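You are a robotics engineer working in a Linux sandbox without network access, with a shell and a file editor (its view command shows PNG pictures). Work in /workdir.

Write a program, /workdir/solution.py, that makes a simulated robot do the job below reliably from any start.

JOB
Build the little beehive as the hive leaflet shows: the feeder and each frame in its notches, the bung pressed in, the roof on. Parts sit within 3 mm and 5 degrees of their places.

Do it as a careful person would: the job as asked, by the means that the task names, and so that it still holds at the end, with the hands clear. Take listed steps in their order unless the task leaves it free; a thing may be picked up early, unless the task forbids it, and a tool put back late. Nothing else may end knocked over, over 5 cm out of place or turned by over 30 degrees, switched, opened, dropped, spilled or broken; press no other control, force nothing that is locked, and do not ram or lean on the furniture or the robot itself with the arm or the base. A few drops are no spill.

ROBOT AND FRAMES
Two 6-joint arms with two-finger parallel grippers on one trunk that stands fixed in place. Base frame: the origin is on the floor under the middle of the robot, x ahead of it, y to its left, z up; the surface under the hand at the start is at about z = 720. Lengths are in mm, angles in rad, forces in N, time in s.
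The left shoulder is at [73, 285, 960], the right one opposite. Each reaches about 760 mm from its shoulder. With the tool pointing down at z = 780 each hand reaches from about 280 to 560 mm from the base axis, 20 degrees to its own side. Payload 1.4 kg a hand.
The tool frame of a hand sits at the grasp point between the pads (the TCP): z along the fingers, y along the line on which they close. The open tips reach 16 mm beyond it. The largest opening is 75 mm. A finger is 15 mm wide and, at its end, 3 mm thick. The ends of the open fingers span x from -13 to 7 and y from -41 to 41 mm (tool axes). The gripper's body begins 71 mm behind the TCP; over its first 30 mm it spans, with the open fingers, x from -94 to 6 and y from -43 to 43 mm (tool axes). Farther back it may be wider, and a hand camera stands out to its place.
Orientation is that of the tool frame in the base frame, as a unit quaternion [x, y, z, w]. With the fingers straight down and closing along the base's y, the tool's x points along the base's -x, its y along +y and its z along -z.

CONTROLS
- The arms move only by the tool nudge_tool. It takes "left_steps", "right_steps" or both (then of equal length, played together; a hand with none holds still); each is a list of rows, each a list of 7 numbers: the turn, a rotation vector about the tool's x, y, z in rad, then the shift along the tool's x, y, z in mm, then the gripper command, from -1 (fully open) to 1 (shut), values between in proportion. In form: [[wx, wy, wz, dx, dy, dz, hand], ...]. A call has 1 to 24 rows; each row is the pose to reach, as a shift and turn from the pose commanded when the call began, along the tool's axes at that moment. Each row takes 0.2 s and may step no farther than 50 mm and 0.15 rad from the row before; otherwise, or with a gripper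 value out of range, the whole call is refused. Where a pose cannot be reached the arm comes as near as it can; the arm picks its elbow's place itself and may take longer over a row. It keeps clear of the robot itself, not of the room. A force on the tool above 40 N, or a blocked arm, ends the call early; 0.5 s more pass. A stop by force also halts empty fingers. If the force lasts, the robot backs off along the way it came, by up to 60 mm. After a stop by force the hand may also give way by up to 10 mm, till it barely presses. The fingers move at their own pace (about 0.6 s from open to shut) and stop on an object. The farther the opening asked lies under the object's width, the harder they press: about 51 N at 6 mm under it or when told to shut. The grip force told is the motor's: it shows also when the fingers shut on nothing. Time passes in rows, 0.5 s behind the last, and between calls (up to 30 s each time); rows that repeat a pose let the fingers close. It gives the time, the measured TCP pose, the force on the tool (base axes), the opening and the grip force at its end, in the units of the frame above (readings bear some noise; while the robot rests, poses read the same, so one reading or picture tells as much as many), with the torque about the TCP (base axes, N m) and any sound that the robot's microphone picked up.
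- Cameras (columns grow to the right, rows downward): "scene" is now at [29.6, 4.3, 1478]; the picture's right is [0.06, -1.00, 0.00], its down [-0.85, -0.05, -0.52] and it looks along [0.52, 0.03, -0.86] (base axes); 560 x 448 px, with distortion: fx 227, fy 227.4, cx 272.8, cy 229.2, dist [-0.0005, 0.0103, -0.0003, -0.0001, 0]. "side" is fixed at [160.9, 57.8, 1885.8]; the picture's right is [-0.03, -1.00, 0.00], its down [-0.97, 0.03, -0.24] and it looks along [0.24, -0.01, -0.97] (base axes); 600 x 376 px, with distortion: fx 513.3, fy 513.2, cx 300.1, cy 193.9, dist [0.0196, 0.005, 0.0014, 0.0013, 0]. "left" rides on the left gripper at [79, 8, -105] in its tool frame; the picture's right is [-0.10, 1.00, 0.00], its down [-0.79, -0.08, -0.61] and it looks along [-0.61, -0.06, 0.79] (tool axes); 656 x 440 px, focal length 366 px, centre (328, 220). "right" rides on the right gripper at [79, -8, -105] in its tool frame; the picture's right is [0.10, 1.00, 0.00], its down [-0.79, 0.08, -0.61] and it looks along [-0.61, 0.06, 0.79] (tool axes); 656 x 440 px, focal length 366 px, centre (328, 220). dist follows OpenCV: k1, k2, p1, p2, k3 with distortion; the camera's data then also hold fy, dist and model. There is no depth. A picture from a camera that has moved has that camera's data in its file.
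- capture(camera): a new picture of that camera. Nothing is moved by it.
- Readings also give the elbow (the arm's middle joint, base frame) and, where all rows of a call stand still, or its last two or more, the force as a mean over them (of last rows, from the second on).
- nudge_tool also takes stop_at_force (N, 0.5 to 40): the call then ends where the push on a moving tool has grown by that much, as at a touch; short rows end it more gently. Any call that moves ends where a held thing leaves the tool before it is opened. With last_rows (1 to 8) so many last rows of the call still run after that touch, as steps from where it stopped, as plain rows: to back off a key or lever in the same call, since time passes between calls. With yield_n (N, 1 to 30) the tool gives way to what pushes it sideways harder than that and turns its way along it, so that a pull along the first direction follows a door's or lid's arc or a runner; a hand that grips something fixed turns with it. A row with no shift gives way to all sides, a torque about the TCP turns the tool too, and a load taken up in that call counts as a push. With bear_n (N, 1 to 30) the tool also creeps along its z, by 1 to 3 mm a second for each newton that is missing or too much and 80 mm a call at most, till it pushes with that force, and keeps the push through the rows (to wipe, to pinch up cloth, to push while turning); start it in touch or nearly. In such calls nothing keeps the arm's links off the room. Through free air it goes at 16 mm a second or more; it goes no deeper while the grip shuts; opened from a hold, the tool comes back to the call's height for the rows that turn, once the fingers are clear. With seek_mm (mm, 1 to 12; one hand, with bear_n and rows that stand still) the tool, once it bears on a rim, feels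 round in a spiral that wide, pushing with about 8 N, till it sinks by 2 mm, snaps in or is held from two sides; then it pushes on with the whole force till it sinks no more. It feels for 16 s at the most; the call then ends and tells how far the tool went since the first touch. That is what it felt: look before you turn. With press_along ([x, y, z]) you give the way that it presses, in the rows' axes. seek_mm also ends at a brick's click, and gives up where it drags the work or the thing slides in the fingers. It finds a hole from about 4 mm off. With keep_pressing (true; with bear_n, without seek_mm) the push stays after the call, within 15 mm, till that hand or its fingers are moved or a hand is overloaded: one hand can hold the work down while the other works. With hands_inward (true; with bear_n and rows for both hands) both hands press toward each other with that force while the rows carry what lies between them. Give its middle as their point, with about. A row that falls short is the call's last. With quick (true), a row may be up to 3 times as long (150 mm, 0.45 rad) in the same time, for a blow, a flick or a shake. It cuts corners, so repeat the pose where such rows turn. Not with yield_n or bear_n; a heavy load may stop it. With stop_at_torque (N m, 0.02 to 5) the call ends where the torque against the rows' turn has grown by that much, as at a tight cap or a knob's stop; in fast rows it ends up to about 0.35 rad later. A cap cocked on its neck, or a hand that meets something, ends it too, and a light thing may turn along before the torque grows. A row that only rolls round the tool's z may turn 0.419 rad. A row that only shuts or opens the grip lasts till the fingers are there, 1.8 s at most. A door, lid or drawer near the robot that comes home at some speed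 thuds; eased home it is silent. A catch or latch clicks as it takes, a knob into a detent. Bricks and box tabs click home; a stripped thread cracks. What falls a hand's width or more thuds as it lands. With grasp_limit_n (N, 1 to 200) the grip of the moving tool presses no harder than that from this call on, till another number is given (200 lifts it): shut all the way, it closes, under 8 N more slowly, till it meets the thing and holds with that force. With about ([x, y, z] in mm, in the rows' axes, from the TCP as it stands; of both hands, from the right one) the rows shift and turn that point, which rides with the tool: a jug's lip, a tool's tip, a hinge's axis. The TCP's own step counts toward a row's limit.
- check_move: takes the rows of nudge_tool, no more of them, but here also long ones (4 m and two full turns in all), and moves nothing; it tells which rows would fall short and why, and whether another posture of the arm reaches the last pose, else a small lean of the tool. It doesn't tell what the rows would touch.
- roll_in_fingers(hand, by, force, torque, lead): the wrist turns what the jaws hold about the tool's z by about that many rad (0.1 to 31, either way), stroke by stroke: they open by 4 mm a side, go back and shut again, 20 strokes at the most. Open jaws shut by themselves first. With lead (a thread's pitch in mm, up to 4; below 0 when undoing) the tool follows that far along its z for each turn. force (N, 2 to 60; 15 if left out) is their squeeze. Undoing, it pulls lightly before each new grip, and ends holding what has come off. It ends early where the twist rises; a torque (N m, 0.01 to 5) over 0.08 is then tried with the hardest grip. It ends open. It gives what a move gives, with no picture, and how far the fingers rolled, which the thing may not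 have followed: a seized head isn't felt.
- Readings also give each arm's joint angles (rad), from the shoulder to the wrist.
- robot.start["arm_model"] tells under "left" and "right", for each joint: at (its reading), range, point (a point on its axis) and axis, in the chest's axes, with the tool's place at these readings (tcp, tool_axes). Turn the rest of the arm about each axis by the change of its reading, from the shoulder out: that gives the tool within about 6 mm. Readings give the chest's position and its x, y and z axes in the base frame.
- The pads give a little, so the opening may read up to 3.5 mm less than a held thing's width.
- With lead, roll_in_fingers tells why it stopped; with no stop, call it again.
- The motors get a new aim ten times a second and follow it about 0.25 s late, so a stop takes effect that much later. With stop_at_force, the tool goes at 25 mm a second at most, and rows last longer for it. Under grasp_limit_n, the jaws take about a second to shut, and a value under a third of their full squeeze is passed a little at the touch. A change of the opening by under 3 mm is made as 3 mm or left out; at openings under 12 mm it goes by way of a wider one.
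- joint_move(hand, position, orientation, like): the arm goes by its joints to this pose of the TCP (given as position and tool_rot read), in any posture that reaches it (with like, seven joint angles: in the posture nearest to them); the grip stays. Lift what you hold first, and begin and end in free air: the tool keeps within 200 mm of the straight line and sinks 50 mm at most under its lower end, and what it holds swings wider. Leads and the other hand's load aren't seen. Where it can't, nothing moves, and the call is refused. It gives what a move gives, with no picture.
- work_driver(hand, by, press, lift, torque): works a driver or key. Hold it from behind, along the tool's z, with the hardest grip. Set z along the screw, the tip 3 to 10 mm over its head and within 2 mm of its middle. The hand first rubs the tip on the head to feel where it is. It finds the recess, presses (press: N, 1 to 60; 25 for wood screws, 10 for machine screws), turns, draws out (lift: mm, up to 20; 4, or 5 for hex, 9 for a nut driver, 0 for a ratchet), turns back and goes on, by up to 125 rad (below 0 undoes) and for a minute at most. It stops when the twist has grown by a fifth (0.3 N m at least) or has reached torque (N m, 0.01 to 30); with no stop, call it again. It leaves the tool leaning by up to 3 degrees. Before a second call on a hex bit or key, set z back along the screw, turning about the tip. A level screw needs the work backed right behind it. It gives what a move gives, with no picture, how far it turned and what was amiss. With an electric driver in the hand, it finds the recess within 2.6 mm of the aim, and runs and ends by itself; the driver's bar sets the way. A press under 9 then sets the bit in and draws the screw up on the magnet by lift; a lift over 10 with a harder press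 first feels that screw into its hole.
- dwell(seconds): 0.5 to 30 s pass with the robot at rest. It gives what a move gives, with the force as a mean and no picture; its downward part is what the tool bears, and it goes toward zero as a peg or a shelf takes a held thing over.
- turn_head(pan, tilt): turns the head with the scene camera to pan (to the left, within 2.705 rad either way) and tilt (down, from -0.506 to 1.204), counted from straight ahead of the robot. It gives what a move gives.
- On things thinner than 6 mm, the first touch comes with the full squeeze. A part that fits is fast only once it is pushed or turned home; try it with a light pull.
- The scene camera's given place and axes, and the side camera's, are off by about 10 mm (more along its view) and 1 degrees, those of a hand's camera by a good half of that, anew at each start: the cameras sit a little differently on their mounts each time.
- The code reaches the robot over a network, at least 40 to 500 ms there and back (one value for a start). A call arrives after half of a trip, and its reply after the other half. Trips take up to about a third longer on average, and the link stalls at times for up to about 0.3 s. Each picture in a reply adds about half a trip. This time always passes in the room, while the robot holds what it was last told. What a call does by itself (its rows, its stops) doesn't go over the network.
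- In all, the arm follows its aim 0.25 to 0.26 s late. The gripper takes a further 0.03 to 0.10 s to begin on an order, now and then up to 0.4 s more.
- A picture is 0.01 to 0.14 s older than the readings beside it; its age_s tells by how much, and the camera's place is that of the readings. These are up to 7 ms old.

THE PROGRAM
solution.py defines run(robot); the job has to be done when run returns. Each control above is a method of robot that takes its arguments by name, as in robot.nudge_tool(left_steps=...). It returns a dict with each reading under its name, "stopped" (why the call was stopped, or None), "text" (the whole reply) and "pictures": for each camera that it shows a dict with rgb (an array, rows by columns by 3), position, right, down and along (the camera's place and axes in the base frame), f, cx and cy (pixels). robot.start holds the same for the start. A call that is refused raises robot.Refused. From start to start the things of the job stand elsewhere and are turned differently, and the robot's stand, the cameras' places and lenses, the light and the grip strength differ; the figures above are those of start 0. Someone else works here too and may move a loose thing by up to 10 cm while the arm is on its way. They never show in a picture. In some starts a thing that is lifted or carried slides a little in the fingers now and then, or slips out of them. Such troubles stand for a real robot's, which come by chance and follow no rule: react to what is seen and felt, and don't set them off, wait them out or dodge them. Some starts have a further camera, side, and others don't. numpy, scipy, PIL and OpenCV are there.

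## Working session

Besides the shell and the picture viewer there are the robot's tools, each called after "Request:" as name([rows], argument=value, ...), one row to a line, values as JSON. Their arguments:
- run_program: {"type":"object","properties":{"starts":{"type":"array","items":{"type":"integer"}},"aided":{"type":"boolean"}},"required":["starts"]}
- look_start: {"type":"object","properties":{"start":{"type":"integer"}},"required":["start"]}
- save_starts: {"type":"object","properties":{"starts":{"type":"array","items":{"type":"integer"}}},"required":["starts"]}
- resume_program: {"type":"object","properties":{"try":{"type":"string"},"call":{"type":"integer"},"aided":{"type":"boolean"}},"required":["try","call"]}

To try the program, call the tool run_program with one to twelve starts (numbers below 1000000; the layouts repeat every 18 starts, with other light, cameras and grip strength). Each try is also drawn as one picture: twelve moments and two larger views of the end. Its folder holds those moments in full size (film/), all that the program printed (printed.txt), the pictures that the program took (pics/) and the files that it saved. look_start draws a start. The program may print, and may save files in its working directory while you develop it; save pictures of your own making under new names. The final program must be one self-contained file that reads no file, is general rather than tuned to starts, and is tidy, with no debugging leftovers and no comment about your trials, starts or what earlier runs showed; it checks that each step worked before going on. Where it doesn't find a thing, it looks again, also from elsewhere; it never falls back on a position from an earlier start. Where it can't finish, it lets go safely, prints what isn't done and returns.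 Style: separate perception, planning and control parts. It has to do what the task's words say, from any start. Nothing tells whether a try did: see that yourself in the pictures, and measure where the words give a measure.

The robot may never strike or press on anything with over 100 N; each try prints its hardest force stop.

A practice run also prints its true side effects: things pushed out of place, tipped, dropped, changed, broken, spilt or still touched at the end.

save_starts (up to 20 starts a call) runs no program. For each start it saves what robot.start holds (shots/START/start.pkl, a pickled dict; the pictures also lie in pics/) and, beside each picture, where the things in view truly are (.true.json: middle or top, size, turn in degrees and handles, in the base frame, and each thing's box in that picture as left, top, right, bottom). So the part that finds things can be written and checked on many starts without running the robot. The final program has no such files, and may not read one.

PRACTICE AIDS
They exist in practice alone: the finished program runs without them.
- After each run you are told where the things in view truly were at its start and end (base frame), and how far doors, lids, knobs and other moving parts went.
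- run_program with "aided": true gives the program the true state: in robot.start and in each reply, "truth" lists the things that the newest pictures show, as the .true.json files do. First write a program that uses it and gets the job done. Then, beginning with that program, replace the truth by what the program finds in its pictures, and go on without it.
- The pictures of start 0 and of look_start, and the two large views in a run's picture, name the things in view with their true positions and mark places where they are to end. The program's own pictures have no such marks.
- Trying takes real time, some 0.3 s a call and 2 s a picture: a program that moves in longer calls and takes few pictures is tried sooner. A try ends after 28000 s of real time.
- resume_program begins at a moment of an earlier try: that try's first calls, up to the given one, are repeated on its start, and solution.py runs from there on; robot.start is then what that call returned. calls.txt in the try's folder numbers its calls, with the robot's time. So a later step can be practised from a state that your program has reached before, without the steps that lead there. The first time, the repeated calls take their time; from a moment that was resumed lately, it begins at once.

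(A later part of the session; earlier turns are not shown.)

```bash
cd /workdir; cat src/d_match.py src/e_world.py
```

```text
# ======================================================================================
# Perception I: fitting a body's edges to one picture
# ======================================================================================

BINS = 12
HOP = 1.5  # pixels by which a search for a better fit spreads
BLUR = 0.85  # width (pixels) that the edges of every picture are brought to


def evenly_sharp(rgb):
    """The picture, sharpened or softened to the usual blur. Its own blur shows in how much its edges mind more."""
    image = rgb.astype(np.float32)
    grey = np.log(image.mean(2) + 25)
    fine, coarse = (np.hypot(*np.gradient(g)) for g in (grey, cv2.GaussianBlur(grey, (0, 0), 1.5)))
    edges = (coarse > np.percentile(coarse, 98)) & (coarse > 0.9 * cv2.dilate(coarse, np.ones((3, 3))))
    ratio = np.median(fine[edges] / coarse[edges]) if edges.any() else 2.0
    excess = min(1.5 ** 2 / max(ratio ** 2 - 1, 0.1) - BLUR ** 2, 1.0)
    if excess < 0:
        return cv2.GaussianBlur(image, (0, 0), np.sqrt(-excess) + 0.05)
    return np.maximum(image + excess / 1.1 ** 2 * (image - cv2.GaussianBlur(image, (0, 0), 1.1)), 0)


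class Picture:
    """A camera picture, its lens, and maps of the nearest edge of each direction."""

    def __init__(self, data):
        self.rgb = data["rgb"]
        self.size = np.array(self.rgb.shape[1::-1])
        self.f = float(data["f"])
        self.centre = np.array([data["cx"], data["cy"]]) - 0.5
        self.lens = np.zeros(4)
        axes = np.array([data["right"], data["down"], data["along"]]).T
        self.told_pose = pose(data["position"], Rotation.from_matrix(axes).as_matrix())
        self.log = np.log(evenly_sharp(self.rgb) + 25)
        self._maps = None

    def project(self, points):
        """Pixels of points; the lens's errors are its scale, its centre and its radial bend."""
        ray = points[..., :2] / np.maximum(points[..., 2:], 1.0)
        spread = np.minimum(ray[..., :1] ** 2 + ray[..., 1:] ** 2, 2.0)
        return ray * (self.f * (1 + self.lens[0] + self.lens[3] * spread)) + (self.centre + self.lens[1:3])

    def inside(self, pixels, border=3):
        return ((pixels > border) & (pixels < self.size - 1 - border)).all(-1)

    def index(self, pixels):
        column = np.clip(pixels[..., 0] + 0.5, 0, self.size[0] - 1).astype(np.int32)
        return np.clip(pixels[..., 1] + 0.5, 0, self.size[1] - 1).astype(np.int32), column

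    @property
    def maps(self):
        """Per direction and pixel: the way (x, y) to the nearest edge, and its strength."""
        if self._maps is None:
            y, x = np.mgrid[-5:6, -5:6]
            normals = [(np.cos(a), np.sin(a)) for a in np.arange(BINS) * np.pi / BINS]
            slopes = []
            for nx, ny in normals:
                across, along = x * nx + y * ny, y * nx - x * ny
                kernel = across * np.exp(-across ** 2 / 1.1 - along ** 2 / 9.0)
                slope = cv2.filter2D(self.log, -1, (kernel / (kernel * across).sum()).astype(np.float32))
                slopes.append(np.sqrt(np.einsum("ijk,ijk->ij", slope, slope)))
            strongest = np.max(slopes, axis=0)
            self.faint = float(np.clip(2.0 * np.percentile(strongest[::4, ::4], 25), 0.02, 0.06))
            grid = np.dstack(np.meshgrid(*map(np.arange, self.size))).astype(np.float32)
            self._maps = np.zeros((BINS, *strongest.shape, 3), np.float16)
            for out, slope, (nx, ny) in zip(self._maps, slopes, normals):
                before, after = (cv2.warpAffine(slope, np.float32([[1, 0, s * nx], [0, 1, s * ny]]), tuple(self.size),
                                                borderMode=cv2.BORDER_REPLICATE) for s in (1, -1))
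                edge = (slope > before) & (slope >= after) & (slope > 0.88 * strongest) & (slope > 0.8 * self.faint)
                edge[0, 0] = True
                _, label = cv2.distanceTransformWithLabels((~edge).astype(np.uint8), cv2.DIST_L2, 5,
                                                           labelType=cv2.DIST_LABEL_PIXEL)
                a, b, c = before[edge], slope[edge], after[edge]
                offset = np.clip(0.5 * (a - c) / np.minimum(a - 2 * b + c, -1e-9), -0.5, 0.5)
                table = np.c_[grid[edge] + offset[:, None] * [nx, ny], b * b / (b * b + self.faint ** 2)]
                nearest = table.astype(np.float32)[label - 1]
                nearest[..., :2] -= grid
                out[:] = nearest
        return self._maps

    def nearest_edge(self, pixels, bins):
        rows, columns = self.index(pixels)
        found = self.maps[bins, rows, columns].astype(float)
        return found[..., :2] + np.stack([columns, rows], -1) - pixels, found[..., 2]

    def edge_offsets(self, pixels, normals, sigma):
        """Sub-pixel way along each normal to the edges near by, with a weight and a match score."""
        reach = np.ceil(3 * sigma + 1)
        steps = np.arange(-reach - 0.5, reach + 0.51, 0.5)
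        line = pixels[:, None] + steps[:, None] * normals[:, None]
        tangents = normals[:, None, ::-1] * [-1, 1]
        profile = sum(cv2.remap(self.log, (line + k * tangents).astype(np.float32), None, cv2.INTER_LINEAR,
                                borderMode=cv2.BORDER_REPLICATE) for k in range(-2, 3)) / 5
        slope = np.linalg.norm(profile[:, 2:] - profile[:, :-2], axis=2)
        a, b, c = slope[:, :-2], slope[:, 1:-1], slope[:, 2:]
        way = steps[2:-2] + np.clip(0.25 * (a - c) / np.minimum(a - 2 * b + c, -1e-9), -0.5, 0.5)
        weight = ((b > a) & (b >= c)) * b * b / (b * b + self.faint ** 2) * np.exp(-way ** 2 / (2 * sigma ** 2))
        total = weight.sum(1)
        return (weight * way).sum(1) / (total + 1e-9), total / (total + 0.25), weight.max(1)


def direction_bins(normals):
    return np.round(np.arctan2(normals[..., 1], normals[..., 0]) * BINS / np.pi).astype(int) % BINS


def unscreened(points, keep, screens):
    """Strikes from `keep` those points (given in the camera) that the screens hide."""
    for screen, S, grow in screens:
        back = inverse(S)
        if keep.any():
            keep[keep] = ~screen.hides(apply(back, points[keep]), back[:3, 3], grow, start=2.5)
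    return keep


class Outline:
    """The edge points of a body that a picture should show, about evenly spread over it."""

    def __init__(self, picture, body, T, screens=(), spacing=4.0):
        index = body.visible(inverse(T)[:3, 3])
        points = apply(T, body.points[index])
        pixels = picture.project(points)
        step = picture.project(points + body.along[index] @ T[:3, :3].T) - pixels
        length = np.linalg.norm(step, axis=1)
        keep = (points[:, 2] > 20) & picture.inside(pixels)
        keep &= (index * 0.618034) % 1 < length * body.spacing / spacing
        keep = unscreened(points, keep, screens)
        self.index = index[keep]
        self.points = body.points[self.index]
        self.pixels, self.lengths = pixels[keep], length[keep] * body.spacing
        self.normals = unit(step[keep])[:, ::-1] * [-1, 1]
        self.picture = picture

    def __len__(self):
        return len(self.index)

    def jacobian(self, T):
        """Pixels, and their motion along the normals per twist of the body and per error of the lens."""
        p, n, f = apply(T, self.points), self.normals, self.picture.f
        ray = p[:, :2] / p[:, 2:]
        outward = (n * ray).sum(1)
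        a = np.c_[n, -outward] * (f / p[:, 2:]) @ T[:3, :3]
        return self.picture.project(p), np.c_[a, np.cross(self.points, a),
                                              f * outward, n, f * outward * (ray ** 2).sum(1)]


class Match:
    """A fitted pose in the camera, what the picture alone tells of it, how well it fits, and (as a covariance)
    how far off other poses lie that fit about as well."""

    def __init__(self, T, information=None, pull=None, score=0.0, count=0, merit=-np.inf):
        self.T, self.information, self.pull = T, information, pull
        self.score, self.count, self.merit = score, count, merit
        self.rivalry = np.zeros((6, 6))


def scatter_fit(picture, outline, T, covariance):
    """Twists of T that fit best, found by running many starts to their nearest edges at once."""
    J = outline.jacobian(T)[1][:, :6]
    root = np.linalg.cholesky(covariance)
    spreads = np.linalg.svd(J @ root, compute_uv=False) / np.sqrt(len(J))
    starts = int(np.clip(40 * np.prod(np.maximum(spreads / 3, 1)), 60, 800))
    twists = np.random.default_rng(0).normal(size=(starts, 6)) @ root.T * 1.2
    twists[0] = 0
    prior, bins = np.linalg.inv(covariance), direction_bins(outline.normals)
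    pairs = (J[:, :, None] * J[:, None]).reshape(-1, 36)
    widest = np.clip(0.6 * np.linalg.norm(spreads), 1.5, 8)
    for step, sigma in enumerate(np.r_[widest, np.geomspace(widest, 1.3, 9), 1.1]):
        poses = np.tile(np.eye(4), (len(twists), 1, 1))
        poses[:, :3, :3], poses[:, :3, 3] = Rotation.from_rotvec(twists[:, 3:]).as_matrix(), twists[:, :3]
        pixels = picture.project(apply(T @ poses, outline.points))
        way, strength = picture.nearest_edge(pixels, bins)
        error = (way * outline.normals).sum(-1)
        weight = strength * np.exp(-(error ** 2 + 0.2 * (way ** 2).sum(-1)) / (2.4 * sigma ** 2))
        weight *= picture.inside(pixels, 0)
        merit = 0.3 * weight.sum(1) - 0.5 * np.einsum("ki,ij,kj->k", twists, prior, twists)
        noise = 8 * sigma
        H = (weight @ pairs).reshape(-1, 6, 6) / noise + prior
        twists = twists + 1.3 * np.linalg.solve(H, ((weight * error) @ J / noise - twists @ prior)[..., None])[..., 0]
        if step in (3, 5, 7):
            twists = twists[np.argsort(-merit)[:max(8, len(twists) // 2)]]
    best = []
    for twist in twists[np.argsort(-merit)]:
        if len(best) < 3 and all(np.sqrt(np.mean((J @ (twist - other)) ** 2)) > 1.0 for other in best):
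            best.append(twist)
    return best


def polish_fit(picture, body, T, expected, covariance, screens):
    """Sub-pixel fit from T on, held near the expected pose by its covariance."""
    prior = np.linalg.inv(covariance)
    for step, sigma in enumerate((2.0, 1.5, 1.2, 1.0, 1.0, 0.8, 0.8)):
        if step in (0, 3):
            outline = Outline(picture, body, T, screens)
            if len(outline) < 8:
                return Match(T)
        pixels, J = outline.jacobian(T)
        error, weight, score = picture.edge_offsets(pixels, outline.normals, sigma)
        hits = np.bincount(body.edge[outline.index], weight)[body.edge[outline.index]]
        weight = weight / (0.5 + 0.12 * hits)
        information, pull = J.T @ (J * weight[:, None]), J.T @ (weight * error)
        off = to_twist(inverse(expected) @ T)
        match = Match(T, information, pull, score.mean(), len(outline),
                      0.3 * (score - 0.3).sum() - 0.5 * off @ prior @ off)
        T = T @ from_twist(1.2 * np.linalg.solve(information[:6, :6] + prior, pull[:6] - prior @ off))
    return match


def fit_body(picture, body, T, covariance, screens=()):
    """Best fit of the body near the pose T (in the camera), whose twist has this covariance.

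    Close parallel edges make for false fits next to the true one, so the search hops on from the best so far."""
    fits, best, scatter = [], Match(T), covariance
    for _ in range(3):
        outline = Outline(picture, body, best.T, screens)
        if len(outline) > 300:
            outline = Outline(picture, body, best.T, screens, spacing=4.0 * len(outline) / 260)
        if len(outline) < 8:
            break
        J = outline.jacobian(best.T)[1][:, :6]
        if fits:
            scatter = np.linalg.inv(np.linalg.inv(covariance) / 2 + J.T @ J / len(J) / HOP ** 2)
        fits += [polish_fit(picture, body, best.T @ from_twist(twist), T, covariance, screens)
                 for twist in scatter_fit(picture, outline, best.T, scatter)
                 if not fits or np.sqrt(np.mean((J @ twist) ** 2)) > 0.7]
        before, best = best, max(fits, key=lambda match: match.merit)
        if not best.count or best.merit < before.merit + 0.5 or best.score > 0.87:
            break
    if best.count:
        odds = np.exp([(match.merit - best.merit) / (1.5 + 0.006 * best.count) for match in fits])
        twists = np.array([to_twist(inverse(best.T) @ match.T) for match in fits])
        best.rivalry = twists.T @ (twists * odds[:, None]) / odds.sum()
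    return best
# ======================================================================================
# Perception II: one Kalman filter over the arms' errors and the places of all parts
# ======================================================================================

SLOP = np.radians(0.12)
FLEX = np.array([0, 0.001, 0.001, 0.008, 0.018, 0.008])
STRAIN = np.diag(np.radians([0.2, 0.2, 0.2, 0.7, 1.0, 0.7]) ** 2)


def spread(mm, degrees):
    """Covariance of a twist; each of the two may be one number or three."""
    return np.diag(np.r_[np.broadcast_to(mm, 3), np.radians(np.broadcast_to(degrees, 3))] ** 2.0)


def doubt_about(centre, mm, degrees):
    """Covariance of a part that may have shifted, and turned about a point or pose given in its own axes."""
    A = adjoint(centre if centre.ndim == 2 else pose(centre))
    return A @ spread(mm, degrees) @ A.T


ARM_ERRORS = {"offset": np.diag(np.radians([1.5, 1.5, 2, 2, 2, 2]) ** 2),
              "flex": np.diag([0, 0.002, 0.002, 0.009, 0.009, 0.012]) ** 2,
              "slop": np.eye(6) * SLOP ** 2,
              "strain": np.zeros((6, 6)),
              "base": spread(7, 0.7),
              "mount": spread(4.5, 0.7),
              "lens": np.diag([0.003, 2.5, 2.5, 0.008]) ** 2}


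def chain(a, b):
    """Product of two poses, each with the Jacobian of its twist."""
    return a[0] @ b[0], adjoint(inverse(b[0])) @ a[1] + b[1]


def seen_from(a, b):
    return chain((inverse(a[0]), -adjoint(a[0]) @ a[1]), b)


class World:
    """What is believed of the arms and parts. A part's pose is kept in the axes of the hand or part that holds it."""

    def __init__(self):
        self.value, self.rows, self.P = {}, {}, np.zeros((0, 0))
        self.holder, self.reading, self.told, self.width = {}, {}, {}, {}
        self.load = {hand: (0.0, FINGERTIP) for hand in SIDE}
        self.surveyed = False
        for hand in SIDE:
            for key, covariance in ARM_ERRORS.items():
                usual = {"base": shoulder(hand), "mount": CAMERA_MOUNT[hand], "flex": FLEX}
                self._set((hand, key), usual.get(key, np.zeros(len(covariance))), covariance)

    def _set(self, key, value, covariance, J=None):
        """Gives a key a new value: a function of the state so far (J), plus fresh uncertainty."""
        size = len(covariance)
        J = np.zeros((size, len(self.P))) if J is None else J
        if key not in self.rows:
            self.rows[key] = slice(len(self.P), len(self.P) + size)
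            self.P, J = np.pad(self.P, (0, size)), np.pad(J, ((0, 0), (0, size)))
        rows, cross = self.rows[key], J @ self.P
        self.P[rows], self.P[:, rows] = cross, cross.T
        self.P[rows, rows] = cross @ J.T + covariance
        self.value[key] = value

    def _own(self, key):
        return self.value[key], np.eye(len(self.P))[self.rows[key]]

    # ---- the arms

    def read(self, hand, tool):
        """Takes in the tool pose that the motors tell."""
        q = joint_angles(shoulder(hand), tool)
        kept = np.exp(-np.sum((q - self.reading.get(hand, q)) ** 2) / 0.6 ** 2)
        slop, J = self._own((hand, "slop"))
        self._set((hand, "slop"), kept * slop, (1 - kept ** 2) * ARM_ERRORS["slop"], kept * J)
        self.reading[hand] = q

    def strain(self, hand, touching):
        """While a hand presses on something, its joints bend further by an unknown amount."""
        self._set((hand, "strain"), np.zeros(6), STRAIN * touching)

    def held(self, hand):
        return next((name for name, holder in self.holder.items() if holder == hand), None)

    def bear(self, hand, weight):
        """Notes how much weight (kg) bears on a hand: at the middle of its part, or else on its fingertips."""
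        name = self.held(hand)
        self.load[hand] = (weight, apply(self.value[name], part_of(name).body.middle) if name else FINGERTIP)

    def _torques(self, hand, q):
        return gravity_torques(link_poses(shoulder(hand), q), *self.load[hand])

    def bias(self, hand, q):
        """How far the true joint angles lie from those read."""
        return (self.value[hand, "offset"] + self.value[hand, "slop"] + self.value[hand, "strain"]
                + self.value[hand, "flex"] * self._torques(hand, q))

    def links(self, hand):
        return link_poses(self.value[hand, "base"], self.posture(hand))

    def tool(self, hand):
        base, J = self._own((hand, "base"))
        links = self.links(hand)
        back = inverse(links[-1])
        J = adjoint(back @ base) @ J
        turns = np.array([adjoint(back @ link)[:, 3 + axis] for link, axis in zip(links, JOINT_AXES)]).T
        for key in ("offset", "slop", "strain"):
            J[:, self.rows[hand, key]] = turns
        J[:, self.rows[hand, "flex"]] = turns * self._torques(hand, self.reading[hand])
        return links[-1], J

    def camera(self, hand):
        return chain(self.tool(hand), self._own((hand, "mount")))

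    def reading_for(self, hand, posture):
        """The joint angles that the motors will tell when the arm truly has this posture."""
        return posture - self.bias(hand, posture - self.value[hand, "offset"])

    # ---- the parts

    def frame(self, name):
        """Pose and Jacobian of a part, or of a hand's tool."""
        if name in SIDE:
            return self.tool(name)
        holder = self.holder[name]
        return chain(self.frame(holder), self._own(name)) if holder else self._own(name)

    def pose(self, name):
        if name in SIDE:
            return self.links(name)[-1]
        return self.pose(self.holder[name]) @ self.value[name] if self.holder[name] else self.value[name]

    def posture(self, hand):
        return self.reading[hand] + self.bias(hand, self.reading[hand])

    def put(self, name, T, covariance, on=None, holder=None):
        """Believes a part to have the pose T, in the room or relative to another frame."""
        place = (T, np.zeros((6, len(self.P))))
        place = chain(self.frame(on), place) if on else place
        place = seen_from(self.frame(holder), place) if holder else place
        self._set(name, place[0], covariance, place[1])
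        self.holder[name] = holder

    def hand_to(self, name, holder, covariance):
        self.put(name, pose(), covariance, on=name, holder=holder)

    def root(self, name):
        """The part at the bottom of the pile that this one belongs to."""
        holder = self.holder[name]
        return name if holder is None or holder in SIDE else self.root(holder)

    def pile(self, name):
        """A part and all that it carries."""
        return [name] + [above for other, holder in self.holder.items() if holder == name for above in self.pile(other)]

    def doubt(self, key, covariance):
        self.P[self.rows[key], self.rows[key]] += covariance

    def forget(self, name):
        self.holder.pop(name, None)

    def relative(self, a, b):
        """Pose of b in a, and its covariance."""
        T, J = seen_from(self.frame(a), self.frame(b))
        return T, J @ self.P @ J.T

    def in_camera(self, hand, name, doubts=()):
        """Pose of a part in a camera, and its covariance with some further doubts (keys with covariances)."""
        T, J = seen_from(self.camera(hand), self.frame(name))
        more = sum(J[:, self.rows[key]] @ covariance @ J[:, self.rows[key]].T for key, covariance in doubts)
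        return T, J @ self.P @ J.T + more + spread(0.2, 0.05)

    # ---- measurements

    def _update(self, measure, information, pull):
        """Iterated update; measure() gives the measurement's offset from the belief, and its Jacobian."""
        prior, step = dict(self.value), np.zeros(len(self.P))
        for _ in range(3):
            offset, H = measure()
            gain = self.P @ H.T @ np.linalg.inv(np.eye(len(H)) + information @ H @ self.P @ H.T)
            step = gain @ (pull + information @ (offset + H @ step))
            for key, value in prior.items():
                change = step[self.rows[key]]
                self.value[key] = value @ from_twist(change) if value.ndim == 2 else value + change
        self.P = self.P - gain @ information @ H @ self.P
        self.P = (self.P + self.P.T) / 2

    def take_match(self, hand, name, match, lens):
        """Learns from a fit in a picture; the worse it fits, the less it is trusted."""
        def measure():
            T, J = seen_from(self.camera(hand), self.frame(name))
            now, lens_J = self._own((hand, "lens"))
            return np.r_[to_twist(inverse(T) @ match.T), lens - now], np.vstack([J, lens_J])

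        noise = np.pad(spread(0.15, 0.05) + match.rivalry, (0, 4))
        soften = np.linalg.inv(np.eye(10) * np.exp(12 * max(0.85 - match.score, 0)) + match.information @ noise)
        self._update(measure, soften @ match.information, soften @ match.pull)

    def take_fact(self, a, b, T, covariance):
        """Learns that b has the pose T in a."""
        def measure():
            now, J = seen_from(self.frame(a), self.frame(b))
            return to_twist(inverse(now) @ T), J

        self._update(measure, np.linalg.inv(covariance), np.zeros(6))
```

```bash
cd /workdir; cat src/f_search.py src/g_space.py
```

```text
# ======================================================================================
# Perception III: searching pictures for a part that may lie anywhere
# ======================================================================================

CELL = 3.0


def colour_map(picture, material):
    """How well each pixel's hue suits a material, judged against the wood that fills most of the picture."""
    log = cv2.GaussianBlur(np.log(picture.rgb.astype(np.float32) + 6), (0, 0), 1.2)
    red, yellow = log[..., 0] - log[..., 1], log[..., 1] - log[..., 2]
    wooden = (red > 0.15) & (yellow > 0.25) & (picture.rgb[..., 0] > 70)
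    if wooden.sum() > 500:
        red, yellow = red - np.median(red[wooden]), yellow - np.median(yellow[wooden])
    else:
        red, yellow = red - 0.35, yellow - 0.5
    lead = {"paint": -red - 0.25, "metal": np.minimum(-yellow - 0.08, red + 0.45), "comb": yellow - 0.25}[material]
    return (0.5 + 0.5 * np.tanh(lead / 0.1)) * (picture.rgb.max(2) > 25)


class View:
    """A picture with its camera's pose and the arms that stood in its way; some parts may be left out of account."""

    def __init__(self, world, hand, picture, without=()):
        self.world, self.hand, self.picture, self.without = world, hand, picture, without
        self.camera, J = world.camera(hand)
        if "floor" in world.holder and "floor" not in without:
            J = seen_from(world.frame("floor"), (self.camera, J))[1]
        self.back, self.doubt = inverse(self.camera), J @ world.P @ J.T + spread(1.0, 0.15)
        self.arms = [(body, self.back @ T, 2.0) for body, T in arm_bodies(world, hand)[:1]]
        self.arms += [(body, self.back @ T, 6.0) for body, T in arm_bodies(world, OTHER[hand])]
        self.eye = self.camera[:3, 3]
        self.colour = functools.lru_cache(maxsize=None)(functools.partial(colour_map, picture))

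    def screens(self, name):
        """All that may hide a part: bodies, their poses in the camera, and how far to keep from their outlines."""
        return self.arms + [(part_of(other).body, self.back @ self.world.pose(other), 0.3)
                            for other in self.world.holder if other not in (name, *self.without)]

    def shows(self, points, name=None):
        """Which points in the room are in the picture and not hidden."""
        seen = apply(self.back, points)
        return unscreened(seen, (seen[:, 2] > 20) & self.picture.inside(self.picture.project(seen), 15), self.screens(name))

    def colours(self, name, T):
        """How well each of a part's coloured faces that are in sight shows its colour."""
        part = part_of(name)
        points = np.reshape([point for point, _ in part.patches], (-1, 3))
        seen = apply(T, points)
        pixels = self.picture.project(seen)
        shown = unscreened(seen, (seen[:, 2] > 20) & self.picture.inside(pixels), self.screens(name))
        shown &= ~part.body.hides(points, inverse(T)[:3, 3])
        rows, columns = self.picture.index(pixels)
        return [self.colour(part.patches[k][1])[rows[k], columns[k]] for k in np.flatnonzero(shown)]

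    def evidence(self, name):
        """Per direction and pixel, how much nearer an edge of no other known thing is than usual; and where arms are."""
        near = (m[..., 2] * np.exp(-(m[..., 0] ** 2 + m[..., 1] ** 2) / 12.0) for m in map(np.float32, self.picture.maps))
        evidence = np.array([n - 0.6 * cv2.blur(n, (25, 25)) for n in near])
        covered = np.zeros(evidence.shape[1:], np.uint8)
        for body, S, _ in self.screens(name):
            if body.spacing:
                outline = Outline(self.picture, body, S, spacing=0.1)
                for (u, v), (a, b), number in zip(outline.pixels, outline.normals, direction_bins(outline.normals)):
                    cv2.line(evidence[number], (int(u + 3 * b), int(v - 3 * a)), (int(u - 3 * b), int(v + 3 * a)), 0, 5)
            else:
                for corners in (apply(S, solid.corners) for solid in body.solids):
                    if (corners[:, 2] > 5).any():
                        hull = cv2.convexHull(np.clip(self.picture.project(corners), -3000, 3000).astype(np.int32))
                        cv2.fillConvexPoly(covered, hull, 1)
        return evidence, cv2.dilate(covered, np.ones((7, 7), np.uint8)) > 0


def top_features(part, rest):
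    """Edge points (with their directions) and colour patches that show from above when the part lies so."""
    body = part.body
    eyes = [apply(inverse(rest), np.array([400.0 * a, 400.0 * b, 1000])) for a in BOTH for b in BOTH]
    votes = sum(np.bincount(body.visible(eye), minlength=len(body.points)) for eye in eyes)
    index = np.flatnonzero(votes >= 3)
    index = index[np.argsort((index * 0.618034) % 1)[:110]]
    patches = [(apply(rest, point), material) for point, material in part.patches
               if not any(body.hides(point[None], eye)[0] for eye in eyes)]
    return apply(rest, body.points[index]), body.along[index] @ rest[:3, :3].T, patches


def kept(method):
    """Keeps a method's results in its object."""
    def wrapper(self, *arguments):
        if (method, arguments) not in self.kept:
            self.kept[method, arguments] = method(self, *arguments)
        return self.kept[method, arguments]

    return wrapper


class Sweep:
    """Tries a part at every turn and every place between two corners, in several views at once."""

    def __init__(self, views, name, low, high):
        self.views, self.part = views, part_of(name)
        self.evidence = [view.evidence(name) for view in views]
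        self.border = int(self.part.body.radius / CELL) + 2
        self.xs, self.ys = (np.arange(low[k] - self.border * CELL, high[k] + self.border * CELL, CELL) for k in (0, 1))
        self.ground = np.dstack([*np.meshgrid(self.xs, self.ys, indexing="ij"), np.zeros((len(self.xs), len(self.ys)))])
        self.kept = {}

    @kept
    def level(self, z):
        """For each view: rays to the places at a height, their pixels, and which of them show."""
        out = []
        for view, (_, covered) in zip(self.views, self.evidence):
            seen = apply(view.back, self.ground + z * UP).astype(np.float32)
            pixels = view.picture.project(seen)
            index = tuple(map(np.int16, view.picture.index(pixels)))
            shown = (seen[..., 2] > 20) & view.picture.inside(pixels) & ~covered[index]
            out.append((seen[..., :2] / np.maximum(seen[..., 2:], 1), index, shown))
        return out

    def pooled(self, z, values):
        shown = [shown for _, _, shown in self.level(z)]
        return ((sum(v * s for v, s in zip(values, shown)) + 0.05) / (sum(shown) + 0.5)).astype(np.float32)

    @kept
    def edges(self, z, heading, slope):
        values = []
        for view, (evidence, _), (ray, index, _) in zip(self.views, self.evidence, self.level(z)):
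            way = view.back[:3, :3] @ (turn("z", heading) @ turn("y", -slope))[:3, 0]
            values.append(evidence[(direction_bins((way[:2] - ray * way[2])[..., ::-1] * [-1, 1]), *index)])
        return self.pooled(z, values)

    @kept
    def colours(self, z, material):
        return self.pooled(z, [view.colour(material)[index] for view, (_, index, _) in zip(self.views, self.level(z))])

    def window(self, layer, point):
        i, j = (self.border + np.round(point[:2] / CELL)).astype(int)
        return layer[i:i + len(self.xs) - 2 * self.border, j:j + len(self.ys) - 2 * self.border]

    def best(self, rest, count):
        """The best poses of the part, lying so, each with its score."""
        rest = pose(-apply(rest, self.part.body.middle) * [1, 1, 0]) @ rest
        points, along, patches = top_features(self.part, rest)
        turns = len(self.part.alike) if rest[2, 2] ** 2 > 0.99 else 1
        yaws = np.arange(0, 360 / turns, min(15, 1.3 * np.degrees(1 / self.border)))
        scores = []
        for R in (turn("z", yaw)[:3, :3] for yaw in yaws):
            score = 0
            for point, way in zip(points @ R.T, along @ R.T):
                heading, slope = np.round(np.degrees([np.arctan2(way[1], way[0]), np.arcsin(np.clip(way[2], -1, 1))]) / 15)
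                slope *= -1 if heading % 24 >= 12 else 1
                score += self.window(self.edges(5 * round(point[2] / 5), 15 * (heading % 12), 15 * slope), point)
            score /= len(points)
            for point, material in patches:
                score += 0.3 / len(patches) * self.window(self.colours(10 * round(point[2] / 10), material), R @ point)
            scores.append(score)
        best, which = np.max(scores, 0), np.argmax(scores, 0)
        peaks = np.argwhere(best >= cv2.dilate(best, np.ones((7, 7), np.uint8)))
        return [(best[i, j], shift(self.xs[self.border + i], self.ys[self.border + j]) @ turn("z", yaws[which[i, j]]) @ rest)
                for i, j in peaks[np.argsort(-best[tuple(peaks.T)])[:count]]]


def lying_doubt(part, T, mm=3.0, degrees=2.5):
    """Covariance of a part that was found lying at about T: it may stand on a board or lean on its edge."""
    level = inverse(T) @ pose(apply(T, part.body.middle))
    return doubt_about(level, (mm, mm, min(5.0, 2.5 * part.wobble)), (part.wobble, part.wobble, degrees))


class Sighting:
    """A guess of a part's pose, fitted to one view after the other and rated by them all."""

    def __init__(self, name, T, covariance):
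        self.name, self.T, self.covariance = name, T, covariance
        self.hits, self.count, self.colours, self.match = 0.0, 0, [], None

    def add(self, view):
        A = adjoint(inverse(self.T) @ view.camera)
        slip = A @ view.doubt @ A.T
        T = view.back @ self.T
        if not self.count:
            slip = self._less_lateral(slip, T)
        self.match = match = fit_body(view.picture, part_of(self.name).body, T, self.covariance + slip, view.screens(self.name))
        if match.count:
            told = match.information[:6, :6]
            gain = self.covariance @ np.linalg.inv(np.eye(6) + told @ (self.covariance + slip))
            if match.score > 0.45:
                self.T = self.T @ from_twist(gain @ (match.pull[:6] + told @ to_twist(inverse(T) @ match.T)))
                self.covariance = self.covariance - 0.85 * gain @ told @ self.covariance
            outline = Outline(view.picture, part_of(self.name).body, match.T, view.screens(self.name), spacing=0.1)
            share = np.minimum(outline.lengths / 4, 1)
            self.hits += share @ view.picture.edge_offsets(outline.pixels, outline.normals, 0.9)[2]
            self.count += share.sum()
            self.colours += view.colours(self.name, match.T)
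        return self

    def _less_lateral(self, slip, T):
        """A guess made from a picture lies about right across that picture, wherever its camera truly was."""
        middle = part_of(self.name).body.middle
        ray = unit(middle - inverse(T)[:3, 3])
        H = np.vstack([skew(ray) @ np.c_[np.eye(3), -skew(middle)] / 3.0, np.r_[0, 0, 0, self.T[2, :3]] / 0.03])
        return slip - slip @ H.T @ np.linalg.solve(H @ slip @ H.T + np.eye(4), H @ slip)

    @property
    def rating(self):
        """How well the part fits, from 0 to about 1."""
        return (self.hits + 0.3 * 25) / (self.count + 25) + 0.25 * (sum(self.colours) + 1.2) / (len(self.colours) + 2) - 0.15

    @property
    def weight(self):
        """How much speaks for the guess, all told."""
        return (self.rating - 0.45) * (self.count + 25)

    def differs(self, other):
        part = part_of(self.name)
        apart = np.linalg.norm(apply(self.T, part.body.middle) - apply(other.T, part.body.middle))
        return apart > 20 or min(gap(self.T, other.T @ T)[1] for T in part.alike) > 30


def is_taken(world, name, T):
    """Whether another known thing fills the room that this one would take at T."""
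    body = part_of(name).body
    return (distances(apply(T, body.box_middles), scenery(world, [name]), 1.0) < -2).mean() > 0.4


def search(views, name, rests, low, high, guesses=(), fits=6):
    """Sightings of a part that suit the views, the best first."""
    part, sweep = part_of(name), Sweep(views, name, low, high)
    found = sorted((entry for rest in rests for entry in sweep.best(rest, fits)), key=lambda entry: -entry[0])
    guesses = [*guesses, *[T for _, T in found if not is_taken(views[0].world, name, T)][:fits]]

    def sight(T):
        sighting = Sighting(name, T, lying_doubt(part, T))
        for view in sorted(views, key=lambda v: -len(Outline(v.picture, part.body, v.back @ T, v.arms))):
            sighting.add(view)
        return sighting

    sightings = sorted(map(sight, guesses), key=lambda sighting: -sighting.weight)
    sightings += [sight(best.T @ T) for best in sightings[:1] for T in part.lookalikes]
    sightings = [s for s in sightings if apply(s.T, part.body.corners)[:, 2].min() > TABLE - 9]
    return sorted(sightings, key=lambda sighting: -sighting.weight)
# ======================================================================================
# Planning I: free space and routes through it
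# ======================================================================================

# The robot's plate, mast and shoulders, with the room that it keeps round them.
TRUNK = Body([block((-100, 157), (-417, 417), (0, 880)), block((-100, 75), (-75, 75), (0, 1600)),
              *[block((-10, 122), span(238, 362, s), (0, 985)) for s in BOTH]], 0)
TABLE_TOP = Body([block((0, 2000), (-2000, 2000), (0, TABLE))], 0)
# What stands round the hive's floor, in the floor's axes: the leaflet behind it and the shelf to the right.
SURROUNDINGS = Body([*[block((168 + 0.25 * z, 380), (-215, 215), (z, z + 55)) for z in range(0, 275, 55)],
                     block((-700, 700), (-1200, -652), (-700, 1200))], 0)
# Room that the arms keep out of till they have seen what is there.
UNSEEN = Body([block((150, 2000), (-2000, 2000), (0, 850)), block((560, 2000), (-280, 280), (0, 1000)),
               block((-500, 2000), (-2000, -640), (0, 2000))], 0)
TRAVEL_GAPS = (18.0, 10.0, 4.0)


def arm_bodies(world, hand, posture=None):
    links = world.links(hand) if posture is None else link_poses(world.value[hand, "base"], posture)
    return [(gripper_body(round(world.width[hand])), links[-1])] + [(body, links[k]) for k, body in LINK_BODIES]


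def scenery(world, without=()):
    """Bodies and their poses: what stands round the hive, and all parts but those named."""
    bodies = [(part_of(name).body, world.pose(name)) for name in world.holder if name not in without]
    return bodies + ([(SURROUNDINGS, world.pose("floor"))] if "floor" in world.holder else [])


def obstacles(world, without=()):
    room = [TRUNK, TABLE_TOP] + ([] if world.surveyed else [UNSEEN])
    return [(body, pose()) for body in room] + scenery(world, without)


def distances(points, bodies, limit):
    """Distance of points (any shape) from the nearest body, no more than limit."""
    flat = points.reshape(-1, 3)
    out = np.broadcast_to(limit, points.shape[:-1]).astype(float).ravel()
    low, high = flat.min(0) - out.max(), flat.max(0) + out.max()
    for body, T in bodies:
        middle, half = apply(T, body.middle), np.abs(T[:3, :3]) @ (body.high - body.middle)
        if (middle + half > low).all() and (middle - half < high).all():
            out = body.distance(apply(inverse(T), flat), out)
    return out.reshape(points.shape[:-1])


class Space:
    """Where one arm may be, among the given bodies and with the given load (a part and its pose in the tool)."""

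    def __init__(self, world, hand, bodies, load=None):
        self.hand, self.bodies, self.load = hand, bodies, load
        self.base, self.bias = world.value[hand, "base"], world.bias(hand, world.reading[hand])

    @classmethod
    def now(cls, world, hand):
        name = world.held(hand)
        bodies = obstacles(world, world.pile(name) if name else ()) + arm_bodies(world, OTHER[hand])
        return cls(world, hand, bodies, name and (part_of(name), world.value[name]))

    def solve(self, tools):
        """Postures for tool poses, and how far (rad) they stay from the joints' limits."""
        q = joint_angles(self.base, tools)
        return q, np.where(q[..., 2] > 0.3, joint_margin(q - self.bias), -1.0)

    def tool(self, q):
        return link_poses(self.base, q)[..., -1, :, :]

    def clearance(self, q, width, limit=30.0):
        """For each of several postures, the least gap that the arm and its load leave."""
        balls = arm_balls(round(width))
        links = link_poses(self.base, q)
        points = np.concatenate([apply(links[:, k], balls[balls[:, 0] == k, 1:4]) for k in (1, 2, 3, 6)], 1)
        radii = balls[:, 4] + 2.0 * (balls[:, 4] > 0)
        gaps = (distances(points, self.bodies, radii + limit) - radii).min(1)
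        if self.load:
            part, grip = self.load
            poses, arm = links[:, -1] @ grip, balls[:, 0] < 6
            own = distances(apply(inverse(poses), points[:, arm]), [(part.body, pose())], radii[arm] + limit) - radii[arm]
            gaps = np.min([gaps, own.min(1), distances(apply(poses, part.skin), self.bodies, limit).min(1)], 0)
        return gaps

    def sweep(self, a, b, step=12.0):
        """Postures from a to b, about `step` mm apart."""
        return np.linspace(a, b, 2 + int(travel(a, b) / step))

    def waypoints(self, ends):
        """Postures that a route between two ends may lead through."""
        tools = self.tool(ends)
        ways = [shift(z=up) @ T @ shift(z=-back) for T in tools for up, back in
                ((25, 0), (60, 0), (120, 0), (200, 0), (0, 30), (0, 80), (70, 70), (160, 90))]
        ways += [shift(x, y, 0) @ T for T in tools for x, y in ((-60, 0), (0, 50), (0, -50))]
        between, margin = self.solve(np.array(ways))
        high = [(heading, lean, 1.75, 1.1, 0, 0) for heading in (-0.9, -0.4, 0, 0.4, 0.9) for lean in (-0.5, 0.05)]
        middles = [ends.mean(0) + [0, -lift, 0, 0, 0, 0] for lift in (0.2, 0.45, 0.7)]
        middles += [end + [0, -lift, 0, 0, 0, 0] for end in ends for lift in (0.3, 0.6)]
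        return np.vstack([between[margin > 0.03], high, middles])

    def connect(self, ends, waypoints, width, least_gap):
        """The shortest way through some waypoints that keeps a gap; near its ends it may run closer to things."""
        end_gaps = self.clearance(ends, width)

        def free(postures):
            away = travel(postures[:, None], ends)
            needed = np.minimum(least_gap, (end_gaps - 1.5 + 0.12 * np.maximum(away - 25, 0)).min(1))
            return self.clearance(postures, width) >= needed

        nodes = np.vstack([ends, waypoints[(joint_margin(waypoints - self.bias) > 0.03) & free(waypoints)]])
        lengths = travel(nodes[:, None], nodes) + 40
        tried = np.zeros(lengths.shape, bool)
        for _ in range(150):
            before = dijkstra(lengths, indices=0, return_predecessors=True)[1]
            if before[1] < 0:
                break
            path = [1]
            while path[0]:
                path.insert(0, before[path[0]])
            for a, b in zip(path, path[1:]):
                if not tried[a, b] and not free(self.sweep(nodes[a], nodes[b], min(16.0, 1.5 * least_gap))).all():
                    lengths[a, b] = lengths[b, a] = np.inf
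                    break
                tried[a, b] = tried[b, a] = True
            else:
                return nodes[path]
        return None

    def route(self, start, goal, width):
        """Postures to pass through from start to goal, or None. Narrower ways are tried only where no wide one is."""
        ends = np.array([start, goal])
        waypoints = self.waypoints(ends)
        scattered = np.repeat(ends, 40, 0) + np.random.default_rng(0).normal(size=(80, 6)) * 0.15
        for least_gap, more in itertools.product(TRAVEL_GAPS, (scattered[:0], scattered)):
            route = self.connect(ends, np.vstack([waypoints, more]), width, least_gap)
            if route is not None:
                return route
        return None


def travel(a, b):
    """About how far (mm) the hand moves between two postures."""
    return np.linalg.norm((a - b) * [450, 450, 350, 220, 190, 110], axis=-1)


def parking(world, hand, others=()):
    """A posture that keeps an arm out of the way, also of these postures of the other arm."""
    postures = np.array([(SIDE[hand] * heading, lean, elbow, wrist, 0, 0) for heading in (0, 0.5, 1.0)
                         for lean, elbow, wrist in ((-0.5, 1.75, 1.3), (-0.3, 1.15, 1.4))])
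    bodies = obstacles(world, world.holder) + [body for q in others for body in arm_bodies(world, OTHER[hand], q)]
    return postures[Space(world, hand, bodies).clearance(postures, OPEN_WIDTH, 70.0).argmax()]
```

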